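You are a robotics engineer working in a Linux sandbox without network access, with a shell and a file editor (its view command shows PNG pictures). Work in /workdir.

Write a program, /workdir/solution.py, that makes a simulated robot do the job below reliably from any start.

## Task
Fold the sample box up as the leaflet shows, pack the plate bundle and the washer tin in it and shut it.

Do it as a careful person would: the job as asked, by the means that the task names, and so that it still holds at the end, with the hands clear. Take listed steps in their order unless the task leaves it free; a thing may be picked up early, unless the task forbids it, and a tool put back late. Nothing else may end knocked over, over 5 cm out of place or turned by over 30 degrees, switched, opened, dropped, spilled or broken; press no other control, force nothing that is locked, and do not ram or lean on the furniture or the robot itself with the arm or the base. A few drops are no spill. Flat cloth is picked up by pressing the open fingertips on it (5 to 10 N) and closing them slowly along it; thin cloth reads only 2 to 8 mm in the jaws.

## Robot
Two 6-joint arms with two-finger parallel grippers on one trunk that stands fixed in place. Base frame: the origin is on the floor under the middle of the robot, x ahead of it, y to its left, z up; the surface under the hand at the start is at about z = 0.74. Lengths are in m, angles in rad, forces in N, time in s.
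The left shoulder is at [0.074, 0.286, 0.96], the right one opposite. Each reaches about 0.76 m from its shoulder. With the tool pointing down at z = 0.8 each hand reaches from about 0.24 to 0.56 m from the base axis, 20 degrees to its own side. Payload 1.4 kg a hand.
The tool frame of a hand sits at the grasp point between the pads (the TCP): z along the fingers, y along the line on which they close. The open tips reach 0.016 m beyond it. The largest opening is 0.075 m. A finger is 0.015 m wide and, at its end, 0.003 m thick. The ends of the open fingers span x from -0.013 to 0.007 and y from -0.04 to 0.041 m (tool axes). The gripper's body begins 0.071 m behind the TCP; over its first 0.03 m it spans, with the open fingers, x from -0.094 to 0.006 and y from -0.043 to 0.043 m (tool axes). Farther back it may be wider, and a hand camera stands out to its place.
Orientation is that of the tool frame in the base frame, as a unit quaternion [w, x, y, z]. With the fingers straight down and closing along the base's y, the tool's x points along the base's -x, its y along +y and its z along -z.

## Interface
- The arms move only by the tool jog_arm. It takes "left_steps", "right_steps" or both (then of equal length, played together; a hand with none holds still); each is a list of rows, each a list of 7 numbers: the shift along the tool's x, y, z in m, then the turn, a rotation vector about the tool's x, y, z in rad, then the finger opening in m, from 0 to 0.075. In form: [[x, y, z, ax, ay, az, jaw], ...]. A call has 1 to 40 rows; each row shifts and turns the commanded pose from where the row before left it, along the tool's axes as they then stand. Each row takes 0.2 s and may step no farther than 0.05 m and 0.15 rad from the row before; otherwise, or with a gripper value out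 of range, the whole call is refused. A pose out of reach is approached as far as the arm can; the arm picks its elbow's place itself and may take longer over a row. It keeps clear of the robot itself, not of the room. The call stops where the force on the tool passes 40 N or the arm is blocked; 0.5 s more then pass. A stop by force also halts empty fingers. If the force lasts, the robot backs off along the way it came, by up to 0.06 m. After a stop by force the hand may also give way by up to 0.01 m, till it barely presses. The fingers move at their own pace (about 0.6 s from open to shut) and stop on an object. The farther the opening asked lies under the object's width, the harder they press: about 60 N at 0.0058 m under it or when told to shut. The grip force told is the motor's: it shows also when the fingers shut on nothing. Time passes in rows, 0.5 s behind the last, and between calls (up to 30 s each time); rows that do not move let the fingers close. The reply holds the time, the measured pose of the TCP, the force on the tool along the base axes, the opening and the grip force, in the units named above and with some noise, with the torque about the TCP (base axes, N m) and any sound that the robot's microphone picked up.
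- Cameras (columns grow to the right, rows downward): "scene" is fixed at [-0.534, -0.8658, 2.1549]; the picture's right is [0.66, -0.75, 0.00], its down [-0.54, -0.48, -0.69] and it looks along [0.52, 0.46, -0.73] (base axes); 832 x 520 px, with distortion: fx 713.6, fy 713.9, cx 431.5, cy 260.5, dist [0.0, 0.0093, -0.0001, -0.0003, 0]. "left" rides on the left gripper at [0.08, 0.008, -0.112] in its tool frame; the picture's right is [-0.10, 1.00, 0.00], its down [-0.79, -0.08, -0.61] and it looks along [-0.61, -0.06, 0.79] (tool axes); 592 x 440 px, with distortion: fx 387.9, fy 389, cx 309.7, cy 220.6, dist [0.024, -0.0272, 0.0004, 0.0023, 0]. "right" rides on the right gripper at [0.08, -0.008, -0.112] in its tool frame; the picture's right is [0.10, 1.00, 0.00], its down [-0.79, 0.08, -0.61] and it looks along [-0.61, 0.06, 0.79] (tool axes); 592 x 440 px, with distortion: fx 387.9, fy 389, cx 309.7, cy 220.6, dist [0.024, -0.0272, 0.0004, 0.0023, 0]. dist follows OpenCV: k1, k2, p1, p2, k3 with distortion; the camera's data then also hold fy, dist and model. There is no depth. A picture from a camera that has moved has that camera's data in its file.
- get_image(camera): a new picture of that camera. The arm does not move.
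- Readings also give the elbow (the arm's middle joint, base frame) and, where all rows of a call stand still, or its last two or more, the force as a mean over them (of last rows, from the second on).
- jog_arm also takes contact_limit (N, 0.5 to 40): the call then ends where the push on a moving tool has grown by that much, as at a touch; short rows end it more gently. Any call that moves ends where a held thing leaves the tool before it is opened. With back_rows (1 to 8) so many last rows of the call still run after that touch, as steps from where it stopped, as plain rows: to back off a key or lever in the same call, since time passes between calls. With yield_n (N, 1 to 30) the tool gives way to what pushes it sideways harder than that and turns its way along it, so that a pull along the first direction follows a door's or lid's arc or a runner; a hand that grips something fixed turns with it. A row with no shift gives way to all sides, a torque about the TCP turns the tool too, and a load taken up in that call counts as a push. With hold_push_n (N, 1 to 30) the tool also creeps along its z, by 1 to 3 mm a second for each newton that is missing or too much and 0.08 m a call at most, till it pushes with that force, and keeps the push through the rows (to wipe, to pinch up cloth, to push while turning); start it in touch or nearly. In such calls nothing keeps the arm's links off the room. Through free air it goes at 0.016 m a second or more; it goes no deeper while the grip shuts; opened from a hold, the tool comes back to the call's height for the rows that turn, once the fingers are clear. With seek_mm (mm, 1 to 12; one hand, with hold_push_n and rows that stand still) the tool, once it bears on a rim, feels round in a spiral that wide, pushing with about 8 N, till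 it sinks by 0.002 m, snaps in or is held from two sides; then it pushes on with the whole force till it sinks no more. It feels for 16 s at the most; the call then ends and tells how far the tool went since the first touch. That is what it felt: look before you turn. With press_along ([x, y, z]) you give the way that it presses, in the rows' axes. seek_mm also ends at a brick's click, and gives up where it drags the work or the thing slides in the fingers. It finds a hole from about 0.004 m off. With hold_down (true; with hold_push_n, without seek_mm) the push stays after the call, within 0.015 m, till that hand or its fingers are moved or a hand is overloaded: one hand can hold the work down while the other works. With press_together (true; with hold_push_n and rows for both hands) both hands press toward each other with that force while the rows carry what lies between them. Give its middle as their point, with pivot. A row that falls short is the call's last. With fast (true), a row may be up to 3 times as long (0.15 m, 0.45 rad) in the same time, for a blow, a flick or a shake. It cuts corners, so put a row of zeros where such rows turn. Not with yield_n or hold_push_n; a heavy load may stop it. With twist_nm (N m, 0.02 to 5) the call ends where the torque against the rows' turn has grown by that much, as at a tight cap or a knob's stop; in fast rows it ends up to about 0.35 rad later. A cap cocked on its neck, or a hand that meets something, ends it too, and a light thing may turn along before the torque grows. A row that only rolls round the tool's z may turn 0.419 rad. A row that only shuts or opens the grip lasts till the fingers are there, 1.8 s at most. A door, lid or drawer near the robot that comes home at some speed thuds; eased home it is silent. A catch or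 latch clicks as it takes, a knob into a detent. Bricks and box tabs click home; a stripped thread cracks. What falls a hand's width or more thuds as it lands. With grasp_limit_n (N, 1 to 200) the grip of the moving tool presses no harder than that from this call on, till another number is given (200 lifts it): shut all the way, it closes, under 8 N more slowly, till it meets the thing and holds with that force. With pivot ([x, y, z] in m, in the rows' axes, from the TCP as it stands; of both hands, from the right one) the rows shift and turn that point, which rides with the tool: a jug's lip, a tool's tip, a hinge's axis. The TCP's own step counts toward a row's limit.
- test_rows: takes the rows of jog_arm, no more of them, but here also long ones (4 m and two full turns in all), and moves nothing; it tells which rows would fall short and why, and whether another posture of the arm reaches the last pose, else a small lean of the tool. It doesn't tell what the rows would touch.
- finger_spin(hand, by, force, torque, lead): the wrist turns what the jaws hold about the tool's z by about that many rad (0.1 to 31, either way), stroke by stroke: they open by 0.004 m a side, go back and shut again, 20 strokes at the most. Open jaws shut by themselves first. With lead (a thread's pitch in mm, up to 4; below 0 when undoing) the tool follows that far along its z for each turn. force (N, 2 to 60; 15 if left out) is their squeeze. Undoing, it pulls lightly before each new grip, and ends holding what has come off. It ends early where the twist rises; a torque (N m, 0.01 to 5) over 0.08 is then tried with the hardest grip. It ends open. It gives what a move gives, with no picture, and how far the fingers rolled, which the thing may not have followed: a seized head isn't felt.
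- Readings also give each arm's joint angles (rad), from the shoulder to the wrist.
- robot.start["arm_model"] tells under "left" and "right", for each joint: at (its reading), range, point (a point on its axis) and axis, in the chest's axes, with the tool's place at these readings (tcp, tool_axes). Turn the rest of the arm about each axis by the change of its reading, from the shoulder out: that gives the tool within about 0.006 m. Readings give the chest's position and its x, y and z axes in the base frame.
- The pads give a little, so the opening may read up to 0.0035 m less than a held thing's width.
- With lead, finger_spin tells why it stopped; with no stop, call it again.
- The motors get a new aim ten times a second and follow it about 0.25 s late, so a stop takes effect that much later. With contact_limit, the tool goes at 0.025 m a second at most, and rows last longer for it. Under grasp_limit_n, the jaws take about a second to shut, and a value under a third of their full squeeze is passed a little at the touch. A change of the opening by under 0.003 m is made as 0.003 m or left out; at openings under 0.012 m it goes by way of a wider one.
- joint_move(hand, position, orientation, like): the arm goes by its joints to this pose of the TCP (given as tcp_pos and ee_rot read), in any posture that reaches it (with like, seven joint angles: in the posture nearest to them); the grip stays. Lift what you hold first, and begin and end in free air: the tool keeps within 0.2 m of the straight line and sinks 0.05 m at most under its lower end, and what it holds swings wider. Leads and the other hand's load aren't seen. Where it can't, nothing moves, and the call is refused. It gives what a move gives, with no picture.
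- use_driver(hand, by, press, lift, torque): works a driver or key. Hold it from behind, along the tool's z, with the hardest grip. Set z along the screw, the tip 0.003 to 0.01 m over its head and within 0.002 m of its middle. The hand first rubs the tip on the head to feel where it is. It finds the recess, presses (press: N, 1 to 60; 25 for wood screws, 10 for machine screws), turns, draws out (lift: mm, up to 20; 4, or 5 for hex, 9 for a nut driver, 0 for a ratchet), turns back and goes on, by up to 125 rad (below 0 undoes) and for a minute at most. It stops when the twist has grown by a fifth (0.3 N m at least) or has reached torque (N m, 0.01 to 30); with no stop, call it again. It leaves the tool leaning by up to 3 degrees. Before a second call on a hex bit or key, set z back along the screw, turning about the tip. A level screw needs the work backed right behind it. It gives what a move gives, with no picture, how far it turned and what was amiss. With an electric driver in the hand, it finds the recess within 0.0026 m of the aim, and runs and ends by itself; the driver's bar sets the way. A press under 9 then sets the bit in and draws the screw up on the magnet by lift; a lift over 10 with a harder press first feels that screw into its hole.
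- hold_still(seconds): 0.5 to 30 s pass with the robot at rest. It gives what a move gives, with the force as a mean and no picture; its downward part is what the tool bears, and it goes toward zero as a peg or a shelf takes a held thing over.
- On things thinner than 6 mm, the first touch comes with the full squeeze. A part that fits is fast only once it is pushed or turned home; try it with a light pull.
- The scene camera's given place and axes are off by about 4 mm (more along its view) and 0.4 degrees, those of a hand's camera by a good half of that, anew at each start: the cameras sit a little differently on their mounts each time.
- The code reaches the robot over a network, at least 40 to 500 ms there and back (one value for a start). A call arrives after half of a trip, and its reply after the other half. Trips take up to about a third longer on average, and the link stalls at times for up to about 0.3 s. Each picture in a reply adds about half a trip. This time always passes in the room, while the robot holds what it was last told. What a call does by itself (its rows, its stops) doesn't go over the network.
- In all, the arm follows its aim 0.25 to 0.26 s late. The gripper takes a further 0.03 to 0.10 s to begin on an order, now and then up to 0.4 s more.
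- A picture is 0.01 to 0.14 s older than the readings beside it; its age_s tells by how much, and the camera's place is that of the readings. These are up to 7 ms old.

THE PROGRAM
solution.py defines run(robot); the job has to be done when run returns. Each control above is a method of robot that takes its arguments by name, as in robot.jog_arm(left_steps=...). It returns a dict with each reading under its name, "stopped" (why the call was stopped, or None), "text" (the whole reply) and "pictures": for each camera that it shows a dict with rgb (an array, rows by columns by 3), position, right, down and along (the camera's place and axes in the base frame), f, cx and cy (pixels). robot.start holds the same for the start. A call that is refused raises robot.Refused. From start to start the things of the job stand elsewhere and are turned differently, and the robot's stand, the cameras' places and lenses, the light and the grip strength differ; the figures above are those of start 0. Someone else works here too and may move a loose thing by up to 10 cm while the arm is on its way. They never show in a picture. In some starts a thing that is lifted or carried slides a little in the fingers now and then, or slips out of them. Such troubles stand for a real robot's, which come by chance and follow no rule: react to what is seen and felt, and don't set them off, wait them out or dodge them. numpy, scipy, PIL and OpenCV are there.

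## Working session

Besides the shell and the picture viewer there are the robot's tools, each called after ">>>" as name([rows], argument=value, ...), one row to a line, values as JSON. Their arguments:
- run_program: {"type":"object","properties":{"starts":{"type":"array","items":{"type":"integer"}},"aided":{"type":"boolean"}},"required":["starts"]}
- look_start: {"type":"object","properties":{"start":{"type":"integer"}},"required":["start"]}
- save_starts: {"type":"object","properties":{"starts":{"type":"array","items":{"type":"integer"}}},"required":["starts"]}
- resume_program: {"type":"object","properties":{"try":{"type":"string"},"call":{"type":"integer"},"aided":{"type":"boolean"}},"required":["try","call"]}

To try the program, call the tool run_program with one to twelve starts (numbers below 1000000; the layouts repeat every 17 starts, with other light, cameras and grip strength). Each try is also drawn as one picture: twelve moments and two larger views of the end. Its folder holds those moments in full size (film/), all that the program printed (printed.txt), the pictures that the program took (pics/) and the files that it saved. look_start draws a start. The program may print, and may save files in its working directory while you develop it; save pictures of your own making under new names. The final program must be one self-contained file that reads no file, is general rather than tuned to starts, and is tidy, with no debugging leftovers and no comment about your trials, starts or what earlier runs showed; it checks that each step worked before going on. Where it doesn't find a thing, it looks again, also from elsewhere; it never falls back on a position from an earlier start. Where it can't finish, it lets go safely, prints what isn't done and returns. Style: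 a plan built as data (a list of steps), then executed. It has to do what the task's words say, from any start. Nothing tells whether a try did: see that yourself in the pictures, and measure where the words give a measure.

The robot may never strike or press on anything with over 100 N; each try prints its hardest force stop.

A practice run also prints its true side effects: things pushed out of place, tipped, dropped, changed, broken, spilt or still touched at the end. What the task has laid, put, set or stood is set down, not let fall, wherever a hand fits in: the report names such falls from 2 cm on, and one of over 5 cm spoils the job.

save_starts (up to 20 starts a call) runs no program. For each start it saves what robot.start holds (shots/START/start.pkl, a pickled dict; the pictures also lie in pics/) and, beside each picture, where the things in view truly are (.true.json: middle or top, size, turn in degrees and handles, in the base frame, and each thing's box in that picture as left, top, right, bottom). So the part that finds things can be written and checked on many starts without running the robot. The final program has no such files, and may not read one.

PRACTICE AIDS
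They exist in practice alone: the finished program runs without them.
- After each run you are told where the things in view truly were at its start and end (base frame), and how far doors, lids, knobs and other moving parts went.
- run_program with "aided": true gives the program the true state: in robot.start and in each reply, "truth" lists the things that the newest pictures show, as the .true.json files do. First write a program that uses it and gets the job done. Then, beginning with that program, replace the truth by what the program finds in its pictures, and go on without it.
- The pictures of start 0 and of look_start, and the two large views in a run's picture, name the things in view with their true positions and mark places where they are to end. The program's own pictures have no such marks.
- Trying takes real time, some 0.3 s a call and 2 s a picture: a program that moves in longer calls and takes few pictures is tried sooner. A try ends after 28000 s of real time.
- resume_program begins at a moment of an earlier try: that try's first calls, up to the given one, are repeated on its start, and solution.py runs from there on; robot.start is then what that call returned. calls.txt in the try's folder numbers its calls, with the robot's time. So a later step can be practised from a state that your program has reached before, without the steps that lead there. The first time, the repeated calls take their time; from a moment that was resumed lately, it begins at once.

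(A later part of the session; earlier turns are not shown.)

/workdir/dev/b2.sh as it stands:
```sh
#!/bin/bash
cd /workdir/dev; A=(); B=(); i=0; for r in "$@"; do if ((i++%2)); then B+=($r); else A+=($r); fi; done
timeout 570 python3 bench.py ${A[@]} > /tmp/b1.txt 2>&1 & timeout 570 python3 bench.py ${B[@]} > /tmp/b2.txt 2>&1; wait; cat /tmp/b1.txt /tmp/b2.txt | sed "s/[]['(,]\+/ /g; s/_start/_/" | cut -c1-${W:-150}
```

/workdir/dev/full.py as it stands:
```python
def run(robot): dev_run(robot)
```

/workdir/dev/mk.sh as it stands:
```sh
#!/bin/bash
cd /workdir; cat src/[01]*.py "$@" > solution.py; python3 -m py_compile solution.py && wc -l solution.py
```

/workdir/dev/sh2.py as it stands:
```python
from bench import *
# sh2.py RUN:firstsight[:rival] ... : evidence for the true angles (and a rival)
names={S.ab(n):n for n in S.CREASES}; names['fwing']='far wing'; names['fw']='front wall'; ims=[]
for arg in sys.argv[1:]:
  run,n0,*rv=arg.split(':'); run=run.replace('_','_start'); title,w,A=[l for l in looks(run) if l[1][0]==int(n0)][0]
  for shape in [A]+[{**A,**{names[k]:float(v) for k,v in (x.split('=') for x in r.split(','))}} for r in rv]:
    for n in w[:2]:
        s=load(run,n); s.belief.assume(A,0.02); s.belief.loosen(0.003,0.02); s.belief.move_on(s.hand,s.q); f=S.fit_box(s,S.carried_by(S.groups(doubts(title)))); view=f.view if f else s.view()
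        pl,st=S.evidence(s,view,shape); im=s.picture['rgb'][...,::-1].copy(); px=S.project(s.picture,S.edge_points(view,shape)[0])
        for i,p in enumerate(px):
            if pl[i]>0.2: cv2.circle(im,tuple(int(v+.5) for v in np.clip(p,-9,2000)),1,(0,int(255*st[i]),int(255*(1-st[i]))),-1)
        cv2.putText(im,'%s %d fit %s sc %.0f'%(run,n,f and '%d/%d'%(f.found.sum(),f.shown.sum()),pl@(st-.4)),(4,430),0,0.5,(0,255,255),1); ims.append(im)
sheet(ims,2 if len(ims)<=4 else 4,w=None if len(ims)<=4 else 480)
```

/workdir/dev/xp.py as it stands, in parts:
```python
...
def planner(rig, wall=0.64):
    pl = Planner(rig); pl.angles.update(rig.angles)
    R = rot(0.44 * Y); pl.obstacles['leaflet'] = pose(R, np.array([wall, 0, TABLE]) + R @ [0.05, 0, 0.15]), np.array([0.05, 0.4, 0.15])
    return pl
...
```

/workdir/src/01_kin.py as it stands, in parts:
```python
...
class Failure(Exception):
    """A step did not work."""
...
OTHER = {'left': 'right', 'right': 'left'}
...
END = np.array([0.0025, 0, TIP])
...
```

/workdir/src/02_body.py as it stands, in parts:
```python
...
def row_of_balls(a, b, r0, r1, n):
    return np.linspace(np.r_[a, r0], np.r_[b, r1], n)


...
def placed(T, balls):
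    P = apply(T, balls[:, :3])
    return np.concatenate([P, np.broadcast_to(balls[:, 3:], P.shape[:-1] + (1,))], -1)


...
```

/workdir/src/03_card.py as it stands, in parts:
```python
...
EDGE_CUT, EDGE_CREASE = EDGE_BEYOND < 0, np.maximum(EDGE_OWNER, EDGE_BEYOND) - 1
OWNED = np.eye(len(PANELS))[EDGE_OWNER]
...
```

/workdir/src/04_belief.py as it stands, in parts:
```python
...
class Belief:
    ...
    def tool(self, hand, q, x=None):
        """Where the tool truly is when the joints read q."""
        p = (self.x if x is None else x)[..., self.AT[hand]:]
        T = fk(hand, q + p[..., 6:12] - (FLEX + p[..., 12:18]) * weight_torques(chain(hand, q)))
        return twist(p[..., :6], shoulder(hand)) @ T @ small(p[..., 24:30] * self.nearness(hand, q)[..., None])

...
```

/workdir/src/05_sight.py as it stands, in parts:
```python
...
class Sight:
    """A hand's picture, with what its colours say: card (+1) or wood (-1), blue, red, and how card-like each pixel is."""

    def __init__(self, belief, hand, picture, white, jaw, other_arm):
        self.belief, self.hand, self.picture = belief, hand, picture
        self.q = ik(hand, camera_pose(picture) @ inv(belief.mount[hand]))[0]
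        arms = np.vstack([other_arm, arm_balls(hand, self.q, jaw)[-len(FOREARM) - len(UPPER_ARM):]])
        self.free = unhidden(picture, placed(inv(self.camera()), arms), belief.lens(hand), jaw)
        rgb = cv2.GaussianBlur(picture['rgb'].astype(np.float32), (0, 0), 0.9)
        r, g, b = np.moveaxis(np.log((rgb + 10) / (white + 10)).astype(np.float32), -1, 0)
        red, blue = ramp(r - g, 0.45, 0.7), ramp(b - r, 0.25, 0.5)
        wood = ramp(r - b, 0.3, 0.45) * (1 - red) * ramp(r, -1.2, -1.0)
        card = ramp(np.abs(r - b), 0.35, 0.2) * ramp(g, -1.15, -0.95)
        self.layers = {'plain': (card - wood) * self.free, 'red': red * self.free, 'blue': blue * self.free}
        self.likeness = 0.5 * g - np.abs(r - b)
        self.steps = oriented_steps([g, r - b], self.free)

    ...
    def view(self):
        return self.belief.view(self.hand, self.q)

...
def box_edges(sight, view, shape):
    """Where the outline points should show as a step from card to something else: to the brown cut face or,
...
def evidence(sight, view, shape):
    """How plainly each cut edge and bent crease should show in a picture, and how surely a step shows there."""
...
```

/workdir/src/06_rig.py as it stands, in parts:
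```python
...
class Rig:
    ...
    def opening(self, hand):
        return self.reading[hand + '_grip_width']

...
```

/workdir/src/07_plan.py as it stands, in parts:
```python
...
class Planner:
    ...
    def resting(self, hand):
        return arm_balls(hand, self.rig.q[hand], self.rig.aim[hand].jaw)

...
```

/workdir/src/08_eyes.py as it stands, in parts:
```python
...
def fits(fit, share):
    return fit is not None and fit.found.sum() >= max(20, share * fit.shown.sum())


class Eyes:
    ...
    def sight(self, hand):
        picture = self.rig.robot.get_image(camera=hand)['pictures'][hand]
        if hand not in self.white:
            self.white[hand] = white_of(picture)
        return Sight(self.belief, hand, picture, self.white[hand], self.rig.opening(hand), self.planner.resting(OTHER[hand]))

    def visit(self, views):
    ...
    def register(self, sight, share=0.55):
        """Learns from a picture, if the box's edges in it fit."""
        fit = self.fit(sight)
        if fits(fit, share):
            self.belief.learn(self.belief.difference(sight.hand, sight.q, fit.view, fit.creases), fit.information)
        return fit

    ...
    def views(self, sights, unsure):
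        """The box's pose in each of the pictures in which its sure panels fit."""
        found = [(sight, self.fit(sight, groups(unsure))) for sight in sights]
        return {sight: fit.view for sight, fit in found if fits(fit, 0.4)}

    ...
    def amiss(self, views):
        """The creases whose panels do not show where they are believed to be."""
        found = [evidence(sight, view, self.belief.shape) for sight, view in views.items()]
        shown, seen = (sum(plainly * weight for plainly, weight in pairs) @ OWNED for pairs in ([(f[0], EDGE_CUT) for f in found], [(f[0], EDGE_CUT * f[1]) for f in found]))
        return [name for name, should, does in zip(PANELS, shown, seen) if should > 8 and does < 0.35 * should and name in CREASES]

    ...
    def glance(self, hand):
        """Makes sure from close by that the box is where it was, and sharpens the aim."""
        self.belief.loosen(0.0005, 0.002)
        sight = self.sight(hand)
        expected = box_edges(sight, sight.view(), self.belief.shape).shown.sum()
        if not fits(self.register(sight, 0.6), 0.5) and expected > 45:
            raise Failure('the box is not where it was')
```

```bash
cd /workdir && python3 - <<'EOF'
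p='/workdir/src/08_eyes.py'; s=open(p).read()
s=s.replace("""        return Sight(self.belief, hand, picture, self.white[hand], self.rig.opening(hand), self.planner.resting(OTHER[hand]))
""","""        hiding = self.planner.resting(OTHER[hand])
        if self.rig.carrying == hand:
            hiding = np.vstack([hiding, placed(self.rig.tool(hand), row_of_balls([-0.016, 0, 0.01], [0.016, 0, 0.01], 0.025, 0.025, 3))])
        return Sight(self.belief, hand, picture, self.white[hand], self.rig.opening(hand), hiding)
""")
old=s[s.index("        expected = box_edges("):]
s=s.replace(old,"""        if not fits(self.register(sight, 0.6), 0.5):
            plainly, seen = evidence(sight, sight.view(), self.belief.shape)
            if plainly.sum() > 45 and plainly @ seen < 0.55 * plainly.sum():
                raise Failure('the box is not where it was')
""")
old=s[s.index("        found = [evidence(sight"):s.index("        return [name for name, should")]
s=s.replace(old,"""        plainly, seen = np.swapaxes([evidence(sight, view, self.belief.shape) for sight, view in views.items()], 0, 1) * EDGE_CUT
        shown, seen = plainly.sum(0) @ OWNED, (plainly * seen).sum(0) @ OWNED
""")
open(p,'w').write(s)
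p='/workdir/src/05_sight.py'; s=open(p).read()
s=s.replace("jaw, other_arm):","jaw, hiding):").replace("np.vstack([other_arm, arm_balls","np.vstack([hiding, arm_balls")
open(p,'w').write(s)
EOF
dev/mk.sh dev/wrap.py dev/full.py; cd dev; T=ear ./b2.sh 073_start11 073_start0
```

```text
2221 solution.py
looks  bad with right prior  bad with wrong prior  16  0  0  31s
looks  bad with right prior  bad with wrong prior  17  0  0  28s
```

>>> run_program(starts=[11,5,0,2,10,4,6,8], aided=true)

```text
start 11: the program ran to its end; ended at 945 s after 306 calls; force stops 0; side effects: none; picture: runs/074_start11/film.png
truly, at the start (base frame, m): sample box middle [0.434, 0.087, 0.741], turned -180.0 degrees; plate bundle middle [0.375, -0.301, 0.748], turned -54.0 degrees; sample box inside top [0.434, 0.085, 0.743], turned -180.0 degrees; washer tin middle [0.567, -0.323, 0.748], turned -119.0 degrees; folded work shirt middle [0.49, 0.546, 0.769], turned -89.0 degrees; sample box inner wall middle [0.434, 0.257, 0.741], turned to -0.0 degrees (shut 90.0, open 0.0); sample box right front ear middle [0.32, 0.194, 0.741], turned to -0.0 degrees (shut 90.0, open 0.0); folded work shirt middle [0.507, 0.551, 0.749], turned -91.0 degrees; sample box wall top middle [0.434, 0.227, 0.741], turned to -0.0 degrees (shut 90.0, open 0.0); sample box front wall middle [0.434, 0.196, 0.741], turned to -0.0 degrees (shut 90.0, open 0.0); top tool cabinet drawer middle [-0.1, -0.717, 0.872], slid to 0.0 (shut 0.0, open 0.375); sample box lid flap middle [0.435, -0.226, 0.741], turned to 0.0 degrees (shut 90.0, open 0.0); sample box right side middle [0.32, 0.087, 0.741], turned to -0.0 degrees (shut 90.0, open 0.0); sample box left front ear middle [0.548,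 0.195, 0.741], turned to -0.0 degrees (shut 90.0, open 0.0); second tool cabinet drawer middle [-0.1, -0.717, 0.779], slid to 0.0 (shut 0.0, open 0.375); sample box right lid wing middle [0.331, -0.13, 0.741], turned to 0.0 degrees (shut 90.0, open 0.0)
truly, at the end (base frame, m): folded work shirt middle [0.49, 0.546, 0.769], turned -89.0 degrees; folded work shirt middle [0.507, 0.551, 0.749], turned -91.0 degrees; sample box wall top middle [0.414, 0.171, 0.797], turned to 87.6 degrees (shut 90.0, open 0.0); sample box front wall middle [0.414, 0.174, 0.769], turned to 89.5 degrees (shut 90.0, open 0.0); sample box inner wall middle [0.414, 0.167, 0.77], turned to 91.7 degrees (shut 90.0, open 0.0)
truly, parts that move: sample box inner wall turns from 90 (shut) to 0 (open) degrees: -0 at the start, -0 to 110.3 on the way, 91.7 at the end; sample box right front ear turns from 90 (shut) to 0 (open) degrees: -0 at the start, -11.9 to 152.2 on the way, 89.6 at the end; sample box wall top turns from 90 (shut) to 0 (open) degrees: -0 at the start, -0 to 97.5 on the way, 87.6 at the end; sample box front wall turns from 90 (shut) to 0 (open) degrees: -0 at the start, -0.1 to 90.5 on the way, 89.5 at the end; top tool cabinet drawer slides from 0 (shut) to 375 (open) mm: 0 at the start, 0 to 0 on the way, 0 at the end; sample box lid flap turns from 90 (shut) to 0 (open) degrees: 0 at the start, 0 to 112.6 on the way, 85.2 at the end; sample box right side turns from 90 (shut) to 0 (open) degrees: -0 at the start, -0.1 to 140.4 on the way, 89.7 at the end; sample box left front ear turns from 90 (shut) to 0 (open) degrees: -0 at the start, -11.4 to 152.5 on the way, 89.6 at the end
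END None

start 5: the program ran to its end; ended at 1070 s after 401 calls; force stops 0; side effects: none; picture: runs/074_start5/film.png
truly, at the start (base frame, m): sample box middle [0.5, 0.2, 0.741], turned 161.0 degrees; plate bundle middle [0.408, -0.218, 0.748], turned 44.0 degrees; sample box inside top [0.499, 0.198, 0.743], turned 161.0 degrees; washer tin middle [0.5, -0.203, 0.748], turned -92.0 degrees; sample box right back ear middle [0.357, 0.135, 0.741], turned to 0.0 degrees (shut 90.0, open 0.0); sample box right side middle [0.392, 0.236, 0.741], turned to -0.0 degrees (shut 90.0, open 0.0); sample box back wall middle [0.465, 0.096, 0.741], turned to -0.0 degrees (shut 90.0, open 0.0); sample box right lid wing middle [0.332, 0.028, 0.741], turned to 0.0 degrees (shut 90.0, open 0.0); sample box right front ear middle [0.427, 0.338, 0.741], turned to -0.0 degrees (shut 90.0, open 0.0); sample box lid middle [0.431, -0.002, 0.741], turned to 0.0 degrees (shut 90.0, open 0.0); sample box front wall middle [0.535, 0.303, 0.741], turned to -0.0 degrees (shut 90.0, open 0.0); sample box left back ear middle [0.573, 0.061, 0.741], turned to 0.0 degrees (shut 90.0, open 0.0); sample box wall top middle [0.545, 0.332, 0.741], turned to -0.0 degrees (shut 90.0, open 0.0); sample box left side middle [0.608, 0.163, 0.741], turned to -0.0 degrees (shut 90.0, open 0.0); ear defenders middle [0.1, -0.8, 1.001], turned 170.0 degrees; sample box inner wall middle [0.555, 0.361, 0.741], turned to 0.0 degrees (shut 90.0, open 0.0)
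truly, at the end (base frame, m): folded work shirt middle [0.489, 0.596, 0.769], turned -89.0 degrees; ear defenders middle [0.1, -0.8, 1.001], turned 170.0 degrees; sample box wall top middle [0.415, 0.166, 0.797], turned to 87.4 degrees (shut 90.0, open 0.0); sample box front wall middle [0.415, 0.17, 0.769], turned to 89.5 degrees (shut 90.0, open 0.0); top tool cabinet drawer middle [-0.1, -0.667, 0.872], slid to 0.0 (shut 0.0, open 0.375)
truly, parts that move: sample box right back ear turns from 90 (shut) to 0 (open) degrees: 0 at the start, -25.8 to 158 on the way, 89.8 at the end; sample box right side turns from 90 (shut) to 0 (open) degrees: -0 at the start, -0.1 to 145.6 on the way, 89.7 at the end; sample box back wall turns from 90 (shut) to 0 (open) degrees: -0 at the start, -2.1 to 90.4 on the way, 88.1 at the end; sample box right lid wing turns from 90 (shut) to 0 (open) degrees: 0 at the start, 0 to 172 on the way, 94.7 at the end; sample box right front ear turns from 90 (shut) to 0 (open) degrees: -0 at the start, -25.8 to 156.7 on the way, 89.6 at the end; sample box lid turns from 90 (shut) to 0 (open) degrees: 0 at the start, -1.4 to 94.4 on the way, 94.4 at the end; sample box front wall turns from 90 (shut) to 0 (open) degrees: -0 at the start, -0.1 to 90.5 on the way, 89.5 at the end; sample box left back ear turns from 90 (shut) to 0 (open) degrees: 0 at the start, -13.8 to 151.2 on the way, 86.4 at the end
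END None

start 0: the program ran to its end; ended at 925 s after 354 calls; force stops 1, the hardest at 40 N; side effects: none; picture: runs/074_start0/film.png
truly, at the start (base frame, m): sample box middle [0.324, 0.105, 0.741], turned -174.0 degrees; plate bundle middle [0.347, -0.306, 0.748], turned -33.0 degrees; sample box inside top [0.325, 0.103, 0.743], turned -174.0 degrees; washer tin middle [0.473, -0.294, 0.748], turned -116.0 degrees; sample box right side middle [0.211, 0.092, 0.741], turned to -0.0 degrees (shut 90.0, open 0.0); sample box right back ear middle [0.223, -0.015, 0.741], turned to 0.0 degrees (shut 90.0, open 0.0); sample box back wall middle [0.337, -0.003, 0.741], turned to -0.0 degrees (shut 90.0, open 0.0); sample box right lid wing middle [0.246, -0.122, 0.741], turned to 0.0 degrees (shut 90.0, open 0.0); sample box front wall middle [0.312, 0.214, 0.741], turned to -0.0 degrees (shut 90.0, open 0.0); sample box lid middle [0.348, -0.107, 0.741], turned to 0.0 degrees (shut 90.0, open 0.0); sample box left side middle [0.438, 0.118, 0.741], turned to -0.0 degrees (shut 90.0, open 0.0); sample box left back ear middle [0.45, 0.011, 0.741], turned to 0.0 degrees (shut 90.0, open 0.0); sample box wall top middle [0.309, 0.244, 0.741], turned to -0.0 degrees (shut 90.0, open 0.0); sample box inner wall middle [0.305, 0.275, 0.741], turned to 0.0 degrees (shut 90.0, open 0.0); sample box left lid wing middle [0.451, -0.099, 0.741], turned to 0.0 degrees (shut 90.0, open 0.0); sample box left front ear middle [0.426, 0.225, 0.741], turned to -0.0 degrees (shut 90.0, open 0.0)
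truly, at the end (base frame, m): folded work shirt middle [0.39, 0.546, 0.769], turned -89.0 degrees; folded work shirt middle [0.407, 0.551, 0.749], turned -91.0 degrees; sample box wall top middle [0.404, 0.204, 0.797], turned to 80.6 degrees (shut 90.0, open 0.0); sample box front wall middle [0.404, 0.208, 0.769], turned to 89.6 degrees (shut 90.0, open 0.0); sample box inner wall middle [0.405, 0.201, 0.77], turned to 98.6 degrees (shut 90.0, open 0.0); ear defenders middle [0.0, -0.85, 1.001], turned 170.0 degrees; sample box right side middle [0.322, 0.121, 0.769], turned to 89.9 degrees (shut 90.0, open 0.0)
truly, parts that move: sample box right side turns from 90 (shut) to 0 (open) degrees: -0 at the start, -0 to 142.9 on the way, 89.9 at the end; sample box right back ear turns from 90 (shut) to 0 (open) degrees: 0 at the start, -18.4 to 158.5 on the way, 89.5 at the end; sample box back wall turns from 90 (shut) to 0 (open) degrees: -0 at the start, -2.8 to 90.4 on the way, 87.9 at the end; sample box right lid wing turns from 90 (shut) to 0 (open) degrees: 0 at the start, 0 to 172 on the way, 94.7 at the end; sample box front wall turns from 90 (shut) to 0 (open) degrees: -0 at the start, -0.1 to 90.5 on the way, 89.6 at the end; sample box lid turns from 90 (shut) to 0 (open) degrees: 0 at the start, -1.3 to 94.5 on the way, 94.5 at the end; sample box left side turns from 90 (shut) to 0 (open) degrees: -0 at the start, -0.1 to 143 on the way, 89.7 at the end; sample box left back ear turns from 90 (shut) to 0 (open) degrees: 0 at the start, -14.2 to 150.5 on the way, 89.8 at the end
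END None

start 2: the program ran to its end; ended at 949 s after 337 calls; force stops 0; side effects: none; picture: runs/074_start2/film.png
truly, at the start (base frame, m): sample box middle [0.455, 0.213, 0.741], turned -158.0 degrees; plate bundle middle [0.398, -0.156, 0.748], turned -54.0 degrees; sample box inside top [0.456, 0.211, 0.743], turned -158.0 degrees; washer tin middle [0.525, -0.202, 0.748], turned -101.0 degrees; sample box right side middle [0.349, 0.171, 0.741], turned to -0.0 degrees (shut 90.0, open 0.0); sample box right front ear middle [0.31, 0.271, 0.741], turned to -0.0 degrees (shut 90.0, open 0.0); sample box front wall middle [0.415, 0.315, 0.741], turned to -0.0 degrees (shut 90.0, open 0.0); sample box wall top middle [0.404, 0.343, 0.741], turned to -0.0 degrees (shut 90.0, open 0.0); sample box right back ear middle [0.389, 0.071, 0.741], turned to 0.0 degrees (shut 90.0, open 0.0); sample box inner wall middle [0.392, 0.372, 0.741], turned to -0.0 degrees (shut 90.0, open 0.0); sample box back wall middle [0.495, 0.111, 0.741], turned to -0.0 degrees (shut 90.0, open 0.0); sample box left side middle [0.561, 0.255, 0.741], turned to -0.0 degrees (shut 90.0, open 0.0); sample box left front ear middle [0.522, 0.355, 0.741], turned to -0.0 degrees (shut 90.0, open 0.0); sample box right lid wing middle [0.439, -0.026, 0.741], turned to 0.0 degrees (shut 90.0, open 0.0); sample box left back ear middle [0.601, 0.155, 0.741], turned to 0.0 degrees (shut 90.0, open 0.0); sample box lid middle [0.534, 0.015, 0.741], turned to 0.0 degrees (shut 90.0, open 0.0)
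truly, at the end (base frame, m): folded work shirt middle [0.49, 0.646, 0.769], turned -89.0 degrees; folded work shirt middle [0.507, 0.651, 0.749], turned -91.0 degrees; sample box wall top middle [0.415, 0.172, 0.797], turned to 87.4 degrees (shut 90.0, open 0.0); sample box front wall middle [0.415, 0.176, 0.769], turned to 89.5 degrees (shut 90.0, open 0.0); sample box inner wall middle [0.415, 0.169, 0.77], turned to 91.9 degrees (shut 90.0, open 0.0); top tool cabinet drawer middle [-0.1, -0.617, 0.872], slid to 0.0 (shut 0.0, open 0.375)
truly, parts that move: sample box right side turns from 90 (shut) to 0 (open) degrees: -0 at the start, -0 to 138.5 on the way, 89.7 at the end; sample box right front ear turns from 90 (shut) to 0 (open) degrees: -0 at the start, -7.8 to 154 on the way, 89.6 at the end; sample box front wall turns from 90 (shut) to 0 (open) degrees: -0 at the start, -0.1 to 90.5 on the way, 89.5 at the end; sample box wall top turns from 90 (shut) to 0 (open) degrees: -0 at the start, -0 to 96.4 on the way, 87.4 at the end; sample box right back ear turns from 90 (shut) to 0 (open) degrees: 0 at the start, -7.8 to 157.6 on the way, 89.6 at the end; sample box inner wall turns from 90 (shut) to 0 (open) degrees: -0 at the start, -0 to 106.6 on the way, 91.9 at the end; sample box back wall turns from 90 (shut) to 0 (open) degrees: -0 at the start, -2.3 to 90.4 on the way, 88 at the end; sample box left side turns from 90 (shut) to 0 (open) degrees: -0 at the start, -0 to 141.9 on the way, 89.7 at the end
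END None

start 10: the program ran to its end; ended at 1031 s after 345 calls; force stops 0; side effects: none; picture: runs/074_start10/film.png
truly, at the start (base frame, m): sample box middle [0.502, 0.142, 0.741], turned 145.0 degrees; plate bundle middle [0.371, -0.331, 0.748], turned 156.0 degrees; sample box inside top [0.501, 0.141, 0.743], turned 145.0 degrees; washer tin middle [0.507, -0.264, 0.748], turned -81.0 degrees; ear defenders middle [0.1, -0.85, 1.001], turned 170.0 degrees; folded work shirt middle [0.49, 0.546, 0.769], turned -89.0 degrees; sample box right front ear middle [0.471, 0.296, 0.741], turned to -0.0 degrees (shut 90.0, open 0.0); folded work shirt middle [0.507, 0.551, 0.749], turned -91.0 degrees; sample box right side middle [0.408, 0.208, 0.741], turned to -0.0 degrees (shut 90.0, open 0.0); sample box right back ear middle [0.346, 0.12, 0.741], turned to 0.0 degrees (shut 90.0, open 0.0); sample box front wall middle [0.565, 0.232, 0.741], turned to -0.0 degrees (shut 90.0, open 0.0); sample box wall top middle [0.583, 0.257, 0.741], turned to -0.0 degrees (shut 90.0, open 0.0); top tool cabinet drawer middle [-0.1, -0.717, 0.872], slid to 0.0 (shut 0.0, open 0.375); safety goggles middle [-0.1, -0.75, 0.997], turned -170.0 degrees; sample box inner wall middle [0.6, 0.282, 0.741], turned to -0.0 degrees (shut 90.0, open 0.0)
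truly, at the end (base frame, m): folded work shirt middle [0.49, 0.546, 0.769], turned -89.0 degrees; ear defenders middle [0.1, -0.85, 1.001], turned 170.0 degrees; sample box wall top middle [0.407, 0.178, 0.797], turned to 88.1 degrees (shut 90.0, open 0.0); sample box front wall middle [0.407, 0.181, 0.769], turned to 89.5 degrees (shut 90.0, open 0.0)
truly, parts that move: sample box right front ear turns from 90 (shut) to 0 (open) degrees: -0 at the start, -10.1 to 159.1 on the way, 89.6 at the end; sample box right side turns from 90 (shut) to 0 (open) degrees: -0 at the start, -0 to 139.6 on the way, 89.7 at the end; sample box right back ear turns from 90 (shut) to 0 (open) degrees: 0 at the start, -10.1 to 158.3 on the way, 89.6 at the end; sample box front wall turns from 90 (shut) to 0 (open) degrees: -0 at the start, -0.1 to 90.5 on the way, 89.5 at the end; sample box wall top turns from 90 (shut) to 0 (open) degrees: -0 at the start, -0.1 to 97.4 on the way, 88.1 at the end; top tool cabinet drawer slides from 0 (shut) to 375 (open) mm: 0 at the start, 0 to 0 on the way, 0 at the end; sample box inner wall turns from 90 (shut) to 0 (open) degrees: -0 at the start, -0 to 108 on the way, 91.3 at the end; sample box lid flap turns from 90 (shut) to 0 (open) degrees: 0 at the start, 0 to 112.1 on the way, 85.1 at the end
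END None

start 4: the program ran to its end; ended at 980 s after 355 calls; force stops 0; side effects: none; picture: runs/074_start4/film.png
truly, at the start (base frame, m): sample box middle [0.444, 0.135, 0.741], turned 153.0 degrees; plate bundle middle [0.378, -0.208, 0.748], turned 41.0 degrees; sample box inside top [0.444, 0.134, 0.743], turned 153.0 degrees; washer tin middle [0.493, -0.244, 0.748], turned -82.0 degrees; sample box right front ear middle [0.391, 0.283, 0.741], turned to -0.0 degrees (shut 90.0, open 0.0); ear defenders middle [0.1, -0.8, 1.001], turned 170.0 degrees; folded work shirt middle [0.49, 0.596, 0.769], turned -89.0 degrees; sample box right side middle [0.342, 0.187, 0.741], turned to -0.0 degrees (shut 90.0, open 0.0); folded work shirt middle [0.507, 0.601, 0.749], turned -91.0 degrees; sample box inner wall middle [0.521, 0.288, 0.741], turned to -0.0 degrees (shut 90.0, open 0.0); sample box wall top middle [0.507, 0.261, 0.741], turned to -0.0 degrees (shut 90.0, open 0.0); sample box front wall middle [0.493, 0.233, 0.741], turned to -0.0 degrees (shut 90.0, open 0.0); safety goggles middle [-0.1, -0.7, 0.997], turned -170.0 degrees; top tool cabinet drawer middle [-0.1, -0.667, 0.872], slid to 0.0 (shut 0.0, open 0.375); sample box right back ear middle [0.294, 0.091, 0.741], turned to 0.0 degrees (shut 90.0, open 0.0); sample box lid flap middle [0.304, -0.144, 0.741], turned to 0.0 degrees (shut 90.0, open 0.0)
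truly, at the end (base frame, m): sample box middle [0.417, 0.086, 0.741], turned -177.0 degrees; ear defenders middle [0.1, -0.8, 1.001], turned 170.0 degrees; sample box wall top middle [0.413, 0.165, 0.797], turned to 87.4 degrees (shut 90.0, open 0.0); sample box front wall middle [0.413, 0.168, 0.769], turned to 89.5 degrees (shut 90.0, open 0.0); safety goggles middle [-0.1, -0.7, 0.997], turned -170.0 degrees; top tool cabinet drawer middle [-0.1, -0.667, 0.872], slid to 0.0 (shut 0.0, open 0.375)
truly, parts that move: sample box right front ear turns from 90 (shut) to 0 (open) degrees: -0 at the start, -8.4 to 154.4 on the way, 89.6 at the end; sample box right side turns from 90 (shut) to 0 (open) degrees: -0 at the start, -0 to 138.8 on the way, 89.8 at the end; sample box inner wall turns from 90 (shut) to 0 (open) degrees: -0 at the start, -0 to 104.8 on the way, 91.9 at the end; sample box wall top turns from 90 (shut) to 0 (open) degrees: -0 at the start, -0 to 96.5 on the way, 87.4 at the end; sample box front wall turns from 90 (shut) to 0 (open) degrees: -0 at the start, -0.1 to 90.5 on the way, 89.5 at the end; top tool cabinet drawer slides from 0 (shut) to 375 (open) mm: 0 at the start, 0 to 0 on the way, 0 at the end; sample box right back ear turns from 90 (shut) to 0 (open) degrees: 0 at the start, -8.4 to 156.4 on the way, 89.5 at the end; sample box lid flap turns from 90 (shut) to 0 (open) degrees: 0 at the start, 0 to 112.6 on the way, 85.3 at the end
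END None

start 6: the program ran to its end; ended at 304 s after 121 calls; force stops 0; side effects: none; picture: runs/074_start6/film.png
truly, at the start (base frame, m): sample box middle [0.387, 0.093, 0.741], turned 145.0 degrees; plate bundle middle [0.295, -0.389, 0.748], turned 17.0 degrees; sample box inside top [0.386, 0.092, 0.743], turned 145.0 degrees; washer tin middle [0.393, -0.365, 0.748], turned -52.0 degrees; folded work shirt middle [0.39, 0.496, 0.769], turned -89.0 degrees; folded work shirt middle [0.407, 0.501, 0.749], turned -91.0 degrees; sample box right front ear middle [0.357, 0.247, 0.741], turned to -0.0 degrees (shut 90.0, open 0.0); sample box left lid wing middle [0.346, -0.143, 0.741], turned to 0.0 degrees (shut 90.0, open 0.0); sample box lid flap middle [0.206, -0.161, 0.741], turned to 0.0 degrees (shut 90.0, open 0.0); sample box right side middle [0.294, 0.16, 0.741], turned to -0.0 degrees (shut 90.0, open 0.0); sample box lid middle [0.264, -0.08, 0.741], turned to -0.0 degrees (shut 90.0, open 0.0); sample box inner wall middle [0.486, 0.233, 0.741], turned to -0.0 degrees (shut 90.0, open 0.0); sample box wall top middle [0.469, 0.208, 0.741], turned to -0.0 degrees (shut 90.0, open 0.0); sample box front wall middle [0.451, 0.183, 0.741], turned to -0.0 degrees (shut 90.0, open 0.0); sample box left back ear middle [0.418, -0.06, 0.741], turned to 0.0 degrees (shut 90.0, open 0.0); sample box back wall middle [0.324, 0.004, 0.741], turned to -0.0 degrees (shut 90.0, open 0.0)
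truly, at the end (base frame, m): sample box middle [0.414, 0.101, 0.742], turned 180.0 degrees; plate bundle middle [0.295, -0.389, 0.748], turned 17.0 degrees; sample box inside top [0.414, 0.1, 0.743], turned 180.0 degrees; washer tin middle [0.393, -0.365, 0.748], turned -52.0 degrees; folded work shirt middle [0.39, 0.496, 0.769], turned -89.0 degrees; folded work shirt middle [0.407, 0.501, 0.749], turned -91.0 degrees; sample box inner wall middle [0.414, 0.272, 0.742], turned to -0.0 degrees (shut 90.0, open 0.0); sample box wall top middle [0.414, 0.242, 0.742], turned to -0.0 degrees (shut 90.0, open 0.0); sample box right front ear middle [0.3, 0.209, 0.742], turned to 0.0 degrees (shut 90.0, open 0.0); sample box lid flap middle [0.414, -0.211, 0.742], turned to 0.4 degrees (shut 90.0, open 0.0); sample box front wall middle [0.414, 0.211, 0.742], turned to 0.0 degrees (shut 90.0, open 0.0); sample box left front ear middle [0.504, 0.209, 0.769], turned to -0.8 degrees (shut 90.0, open 0.0)
truly, parts that move: sample box right front ear turns from 90 (shut) to 0 (open) degrees: -0 at the start, -0.1 to -0 on the way, 0 at the end; sample box left lid wing turns from 90 (shut) to 0 (open) degrees: 0 at the start, 0 to 6.1 on the way, 1.3 at the end; sample box lid flap turns from 90 (shut) to 0 (open) degrees: 0 at the start, 0 to 0.5 on the way, 0.4 at the end; sample box right side turns from 90 (shut) to 0 (open) degrees: -0 at the start, -0 to 9.3 on the way, 1.1 at the end; sample box lid turns from 90 (shut) to 0 (open) degrees: -0 at the start, -0 to 6.7 on the way, 0 at the end; sample box inner wall turns from 90 (shut) to 0 (open) degrees: -0 at the start, -0 to -0 on the way, -0 at the end; sample box wall top turns from 90 (shut) to 0 (open) degrees: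 -0 at the start, -0 to -0 on the way, -0 at the end; sample box front wall turns from 90 (shut) to 0 (open) degrees: -0 at the start, -0 to 2.8 on the way, 0 at the end
END crack the near side

start 8: the program ran to its end; ended at 1076 s after 359 calls; force stops 0; side effects: none; picture: runs/074_start8/film.png
truly, at the start (base frame, m): sample box middle [0.358, 0.105, 0.741], turned 162.0 degrees; plate bundle middle [0.372, -0.386, 0.748], turned 29.0 degrees; sample box inside top [0.358, 0.103, 0.743], turned 162.0 degrees; washer tin middle [0.518, -0.299, 0.748], turned -108.0 degrees; sample box right back ear middle [0.216, 0.038, 0.741], turned to 0.0 degrees (shut 90.0, open 0.0); sample box back wall middle [0.324, 0.001, 0.741], turned to -0.0 degrees (shut 90.0, open 0.0); sample box right side middle [0.249, 0.14, 0.741], turned to -0.0 degrees (shut 90.0, open 0.0); sample box right lid wing middle [0.193, -0.069, 0.741], turned to 0.0 degrees (shut 90.0, open 0.0); sample box lid middle [0.292, -0.098, 0.741], turned to -0.0 degrees (shut 90.0, open 0.0); sample box left back ear middle [0.433, -0.033, 0.741], turned to 0.0 degrees (shut 90.0, open 0.0); sample box right front ear middle [0.283, 0.242, 0.741], turned to -0.0 degrees (shut 90.0, open 0.0); sample box left side middle [0.467, 0.069, 0.741], turned to -0.0 degrees (shut 90.0, open 0.0); sample box front wall middle [0.392, 0.209, 0.741], turned to -0.0 degrees (shut 90.0, open 0.0); sample box left lid wing middle [0.389, -0.133, 0.741], turned to 0.0 degrees (shut 90.0, open 0.0); sample box wall top middle [0.401, 0.238, 0.741], turned to -0.0 degrees (shut 90.0, open 0.0); sample box lid flap middle [0.262, -0.193, 0.741], turned to 0.0 degrees (shut 90.0,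 open 0.0)
truly, at the end (base frame, m): sample box middle [0.402, 0.072, 0.741], turned 180.0 degrees; folded work shirt middle [0.44, 0.496, 0.769], turned -89.0 degrees; sample box wall top middle [0.402, 0.15, 0.797], turned to 86.9 degrees (shut 90.0, open 0.0); sample box front wall middle [0.402, 0.154, 0.769], turned to 89.5 degrees (shut 90.0, open 0.0); ear defenders middle [0.05, -0.9, 1.001], turned 170.0 degrees; sample box inner wall middle [0.402, 0.146, 0.77], turned to 92.4 degrees (shut 90.0, open 0.0); sample box lid flap middle [0.402, 0.142, 0.767], turned to 85.3 degrees (shut 90.0, open 0.0)
truly, parts that move: sample box right back ear turns from 90 (shut) to 0 (open) degrees: 0 at the start, -12.4 to 157 on the way, 89.5 at the end; sample box back wall turns from 90 (shut) to 0 (open) degrees: -0 at the start, -0.7 to 90.5 on the way, 87.9 at the end; sample box right side turns from 90 (shut) to 0 (open) degrees: -0 at the start, -0 to 140.7 on the way, 89.7 at the end; sample box right lid wing turns from 90 (shut) to 0 (open) degrees: 0 at the start, -0.1 to 170.4 on the way, 100.9 at the end; sample box lid turns from 90 (shut) to 0 (open) degrees: -0 at the start, -2.3 to 94.6 on the way, 94.6 at the end; sample box left back ear turns from 90 (shut) to 0 (open) degrees: 0 at the start, -12.8 to 154.3 on the way, 87.4 at the end; sample box right front ear turns from 90 (shut) to 0 (open) degrees: -0 at the start, -12.4 to 165.4 on the way, 89.6 at the end; sample box left side turns from 90 (shut) to 0 (open) degrees: -0 at the start, -0 to 142.3 on the way, 90.7 at the end
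END None
```

```bash
cd /workdir && cat > dev/sm.sh <<'EOF'
#!/bin/bash
# only the eventful steps: retries, failures, mismatches
for r in "$@"; do echo -n "--- $r"; grep -E '^===|^[a-z].*: |!!|\*\*|^END|Trace|Error' /workdir/runs/$r/log.txt | awk '/^ +[a-z]+ -?[0-9]/{s="";for(i=1;i<NF;i+=2) if($(i+1)~/!!/) s=s" "$i" "$(i+1); printf " {%s}", s; next} /^===/{sub(/^=== /,""); sub(/ attempt 0/,""); gsub(/ the /," "); printf "\n%s", $0; next} {sub(/^ */,""); sub(/^[a-z ]*: /,""); printf " | %s", substr($0,1,90)}' | sed -E 's/ \| \*\* #[0-9]+ heard: click, click$//' | grep -E 'attempt|\||\{' | sed '1s/^/\n/'; echo; done | grep .
EOF
cat > dev/ends.py <<'EOF'
import sys, cv2, numpy as np
ims=[]
for r in sys.argv[1:]:
    im=cv2.imread(f'/workdir/runs/{r}/film.png')[600:1000,:640].copy(); cv2.putText(im,r,(5,20),0,0.7,(0,255,255),2); ims.append(cv2.resize(im,(480,300),interpolation=cv2.INTER_AREA))
c=min(4,len(ims)); ims+=[ims[0]*0]*(-len(ims)%c); cv2.imwrite('/workdir/v/m.png',np.vstack([np.hstack(ims[i:i+c]) for i in range(0,len(ims),c)]))
EOF
dev/sm.sh 074_start{11,5,0,2,10,4,6,8} | cut -c1-200; python3 dev/ends.py 074_start{11,5,0,2,10,4,6,8}
```

```text
--- 074_start11
#148 437s crack front wall attempt 1
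#297 910s shut lid { fw 92(102!!)} | END None 945s
--- 074_start5
#116 284s stand near side up { ns -40(82!!) nfe 14(-1!!) nbe 6(-1!!)}
#129 325s crack near side | the box is not where it was { ns -50(82!!) nfe 13(-1!!) nbe 6(-1!!)}
#140 349s crack near side attempt 1 | the box is not where it was { ns -50(82!!) nfe 13(-1!!) nbe 7(-1!!)}
#151 372s crack near side attempt 2 | the box is not where it was { ns -51(82!!) nfe 13(-1!!) nbe 7(-1!!)}
#162 396s crack near side attempt 2 | the box is not where it was { ns -51(82!!) nfe 12(-1!!) nbe 7(-1!!)}
#173 419s crack near side attempt 2 | the box is not where it was { ns -51(82!!) nfe 12(-1!!) nbe 7(-1!!)}
#184 443s stand near side up attempt 1
#392 1038s shut lid { fw 92(102!!)} | END None 1070s
--- 074_start0
#142 377s roll front wall over | !! #152 stopped in row 13 (left hand): the held thing left the tool; the commanded pose is
#201 548s fold near wing | !! #207 stopped in row 5 (left hand): the force on the tool passed its limit at 40 N (the  | an arm was stopped: stopped in row 5 (left hand): the force on the tool passed i
#223 579s fold near wing attempt 1
#258 685s crack back wall { wt 90(84!!)}
#269 714s stand back wall up { wt 90(82!!) iw 90(97!!)}
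#282 751s stand back wall up attempt 1 { wt 90(81!!) iw 90(98!!)}
#294 783s pack plate bundle | the fingers missed the plate bundle { wt 90(81!!) iw 90(98!!)}
#309 808s pack plate bundle attempt 1 { wt 90(81!!) iw 90(98!!)}
#327 850s pack washer tin { wt 90(81!!) iw 90(98!!)}
#345 896s shut lid { wt 90(81!!) iw 90(99!!) fw 92(102!!)} | END None 925s
--- 074_start2
#328 917s shut lid { fw 92(102!!)} | END None 949s
--- 074_start10
#81 192s crack far side attempt 1
#336 999s shut lid { fw 92(102!!)} | END None 1031s
--- 074_start4
#180 470s crack front wall attempt 1
#247 682s fold near wing attempt 1
#346 946s shut lid { fw 92(102!!)} | END None 980s
--- 074_start6
#61 129s crack far side attempt 1
#85 205s crack near side | a hand finds no free way
#92 222s crack near side attempt 1 | a hand finds no free way
#99 240s crack near side attempt 2 | a hand finds no free way
#106 260s crack near side attempt 2 | a hand finds no free way
#113 280s crack near side attempt 2 | a hand finds no free way | END crack the near side 304s
--- 074_start8
#61 144s crack far side attempt 1
#256 768s crack flap attempt 1
#290 872s crack back wall attempt 1
#350 1043s shut lid { nw 92(101!!)} | END None 1076s
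```

View /workdir/v/m.png

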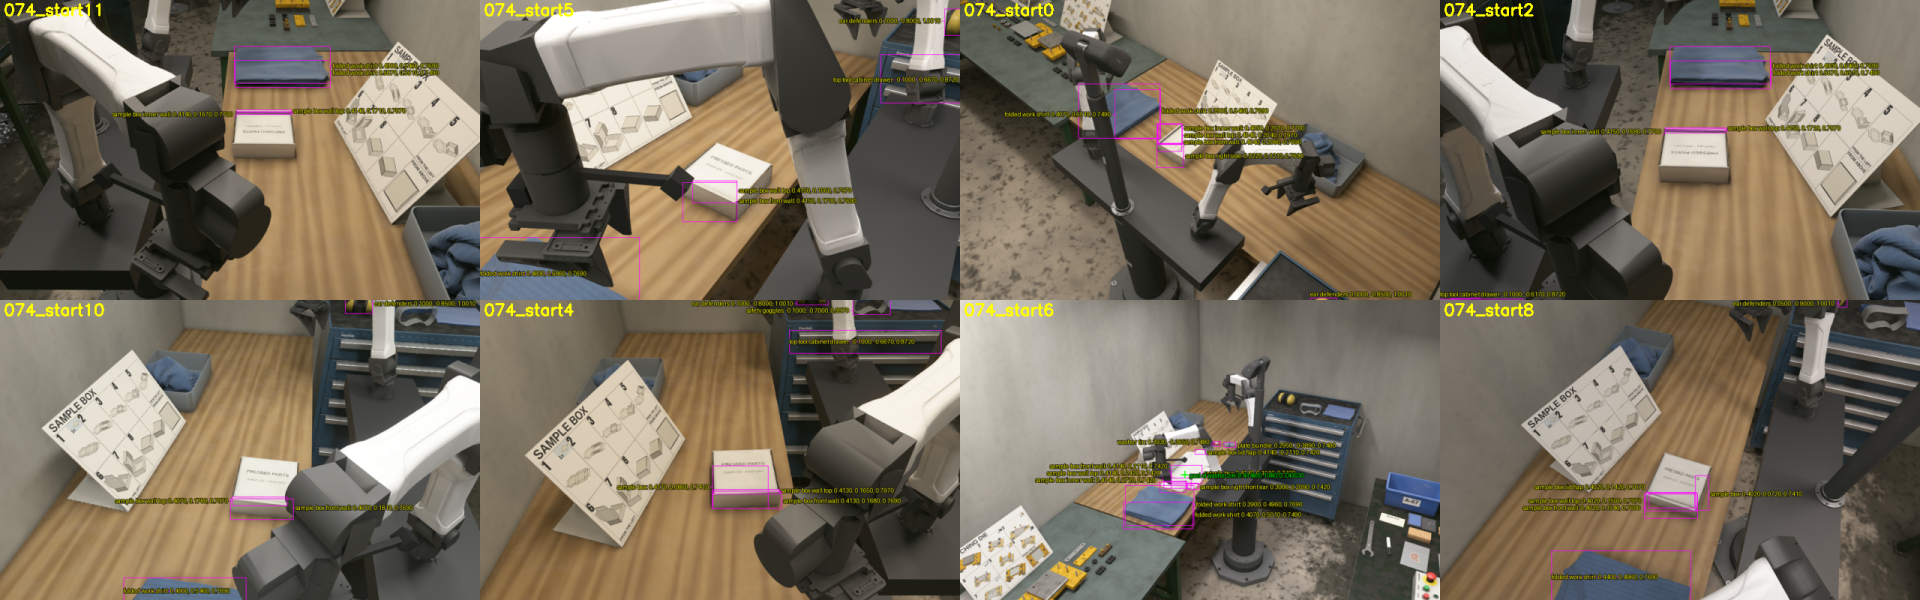

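```bash
cd /workdir && cat dev/why.py; awk '/=== #116/,/=== #129/' runs/074_start5/log.txt | tail -8 | cut -c1-170; awk '/=== #85/,/=== #92/' runs/074_start6/log.txt | cut -c1-200; grep -h -A1 "cpu" runs/074_start*/log.txt | grep -E "^ +fs [0-9]+\([0-9]+\)$" | tr -d '\n'; cd dev; python3 sh2.py 074_5:128
```

```text
from dry import *
def why(job, hand, stroke, box=None, top=3):
    pl=job.planner; b=job.belief; box=b.box() if box is None else box
    q,margin=b.joints(hand,np.stack([S.key_pose(box,stroke.stances,k) for k in stroke.keys],1))
    extra,share=S.lead(hand,q,np.array([box[:3,:3]@k.force for k in stroke.keys]),S.END); asked=q+extra
    spare=np.minimum(asked-S.LIMITS[:,0],S.LIMITS[:,1]-asked).min(-1); m=np.minimum(margin,spare+0.1)
    room=np.array([pl.room.gap(S.arm_balls(hand,q[:,i],k.jaw)) for i,k in enumerate(stroke.keys)]).T
    trunk=np.array([np.minimum(S.trunk_gap(S.arm_balls(hand,q[:,i],k.jaw))-0.008,S.trunk_gap(S.arm_balls(hand,asked[:,i],k.jaw))-0.006) for i,k in enumerate(stroke.keys)]).T
    work=np.array([pl.work_gap(S.arm_balls(hand,q[:,i],k.jaw),box,k.shape,stroke.touches) for i,k in enumerate(stroke.keys)]).T
    soft=lambda g,w:3*np.maximum(0,1-g/w)**2+5*(g<0)
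    cost=stroke.costs+8*(1-share.min(1))**2+soft(m.min(1)-0.04,0.2)+soft(np.minimum(room,trunk).min(1),0.025)+soft(work.min(1),0.008)
    for s in np.argsort(cost)[:top]:
        i=work[s].argmin(); k=stroke.keys[i]; balls=S.arm_balls(hand,q[s,i],k.jaw)
        near=sorted((round(float(S.block_gaps(balls,T,h).min())*1000),n,int(S.block_gaps(balls,T,h).argmin())) for n,(T,h) in zip(S.PANELS,S.panel_blocks(box,k.shape or b.shape)))[:3]
        print(hand,'cost %.1f'%cost[s],'z',stroke.stances[s][:,2].round(2).tolist(),'x',stroke.stances[s][:,0].round(2).tolist(),'margin %.2f@%d'%(m[s].min(),m[s].argmin()),'share %.2f'%share[s].min(),'room %.0f@%d trunk %.0f@%d work %.0f@%d'%(room[s].min()*1000,room[s].argmin(),trunk[s].min()*1000,trunk[s].argmin(),work[s].min()*1000,i),near if work[s].min()<0.004 else '')
class Got(Exception): pass
def options_for(job,step):
    old=S.Planner.best_of
    def grab(self,options,box): raise Got(options)
    S.Planner.best_of=grab
    try: step.action(job,*step.arguments)
    except Got as g: return g.args[0]
    finally: S.Planner.best_of=old
SHAPES={}
def shape_before(title):
    sh={n:0.0 for n in S.CREASES}
    for st in S.make_plan():
        if st.title==title: return sh,st
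        a=st.arguments; f=st.action.__name__
        sh.update({a[0]:14} if f in('pry','hoist') else {a[0]:min(0.57*a[3],96)} if f=='sweep' else {a[0]:85} if f=='tuck' else {n:90 for n in S.FRONT+('near side','far side','near front ear','far front ear')} if f=='roll' else {'back wall':20} if f=='lift_lid' else {'back wall':50,'lid':8} if f=='tip_lid' else {})
def setup(run,title,place=None):
    job,_=start(sorted(glob.glob(f'/workdir/runs/{run}/state*.pkl'))[1]); job.belief.x[:3]=job.station if place is None else place
    for n in list(job.room.items):
        if job.in_the_way(n)>0 and 'pack' not in title: del job.room.items[n]
    sh,st=shape_before(title); job.belief.assume(sh); return job,st
if __name__=='__main__':
    job,st=setup(sys.argv[1],sys.argv[2]); 
    for o in options_for(job,st)[:int(sys.argv[3]) if len(sys.argv)>3 else 2]:
        print('option',job.planner.choose(o,job.belief.box())[0])
        for h,s in o.items(): why(job,h,s,top=2)
      #122 l aim [ 55.1 -30.   33.1] miss [ 1.7  0.  -1.3] F [2.3 1.1 9.6] w19.8
      #124 l aim [ 68.4 -30.  103.1] miss [-0.   2.   1.8] F [ 1.3 -0.2 -0.4] w23.7
      #125 r aim [20. 60. 73.] miss [-1.9 -0.8 -0.7] F [-1.9 -1.5  0. ] w50.1
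    fit #128 l 138/182 [-0.1 -0.6  0.5] 0.1s
    fit #129 r 114/153 [0.7 0.5 0.4] 0.1s
  #129 325s cpu22  box [405.   87.5 180. ] err [-8.1  0.5  0.4] tilt 0
      ns -40(82!!) nw 12(13) nfe 14(-1!!) nbe 6(-1!!) fs 85(84)
=== #129 325s crack the near side attempt 0
=== #85 205s crack the near side attempt 0
    plan cost 0.2 option 3 of 24 {'l': ([0.0, 0.1, -1.0], [0.0, 1.0, 0.1]), 'r': ([-0.1, 0.17, -0.98], [-0.49, 0.85, 0.2])} at [403.9  91.9] 1.4s
crack the near side: a hand finds no free way
    fit #91 l 147/158 [-1.1 -0.6 -0.4] 0.1s
    fit #92 r 117/130 [ 0.9  0.7 -0.2] 0.1s
  #92 222s cpu21  box [402.9  91.7 178.6] err [-11.4  -9.7  -1.4] tilt 0
      fs 83(84)
=== #92 222s crack the near side attempt 1
      fs 15(17)      fs 86(85)      fs 6(7)      fs 16(19)      fs 84(84)      fs 14(16)      fs 85(84)      fs 15(17)      fs 84(84)      fs 14(16)      fs 84(84)      fs 15(16)      fs 84(84)      fs 16(18)      fs 84(84)      fs 83(84)      fs 83(84)      fs 84(84)      fs 84(84)      fs 8(9)      fs 17(19)      fs 85(84)
```

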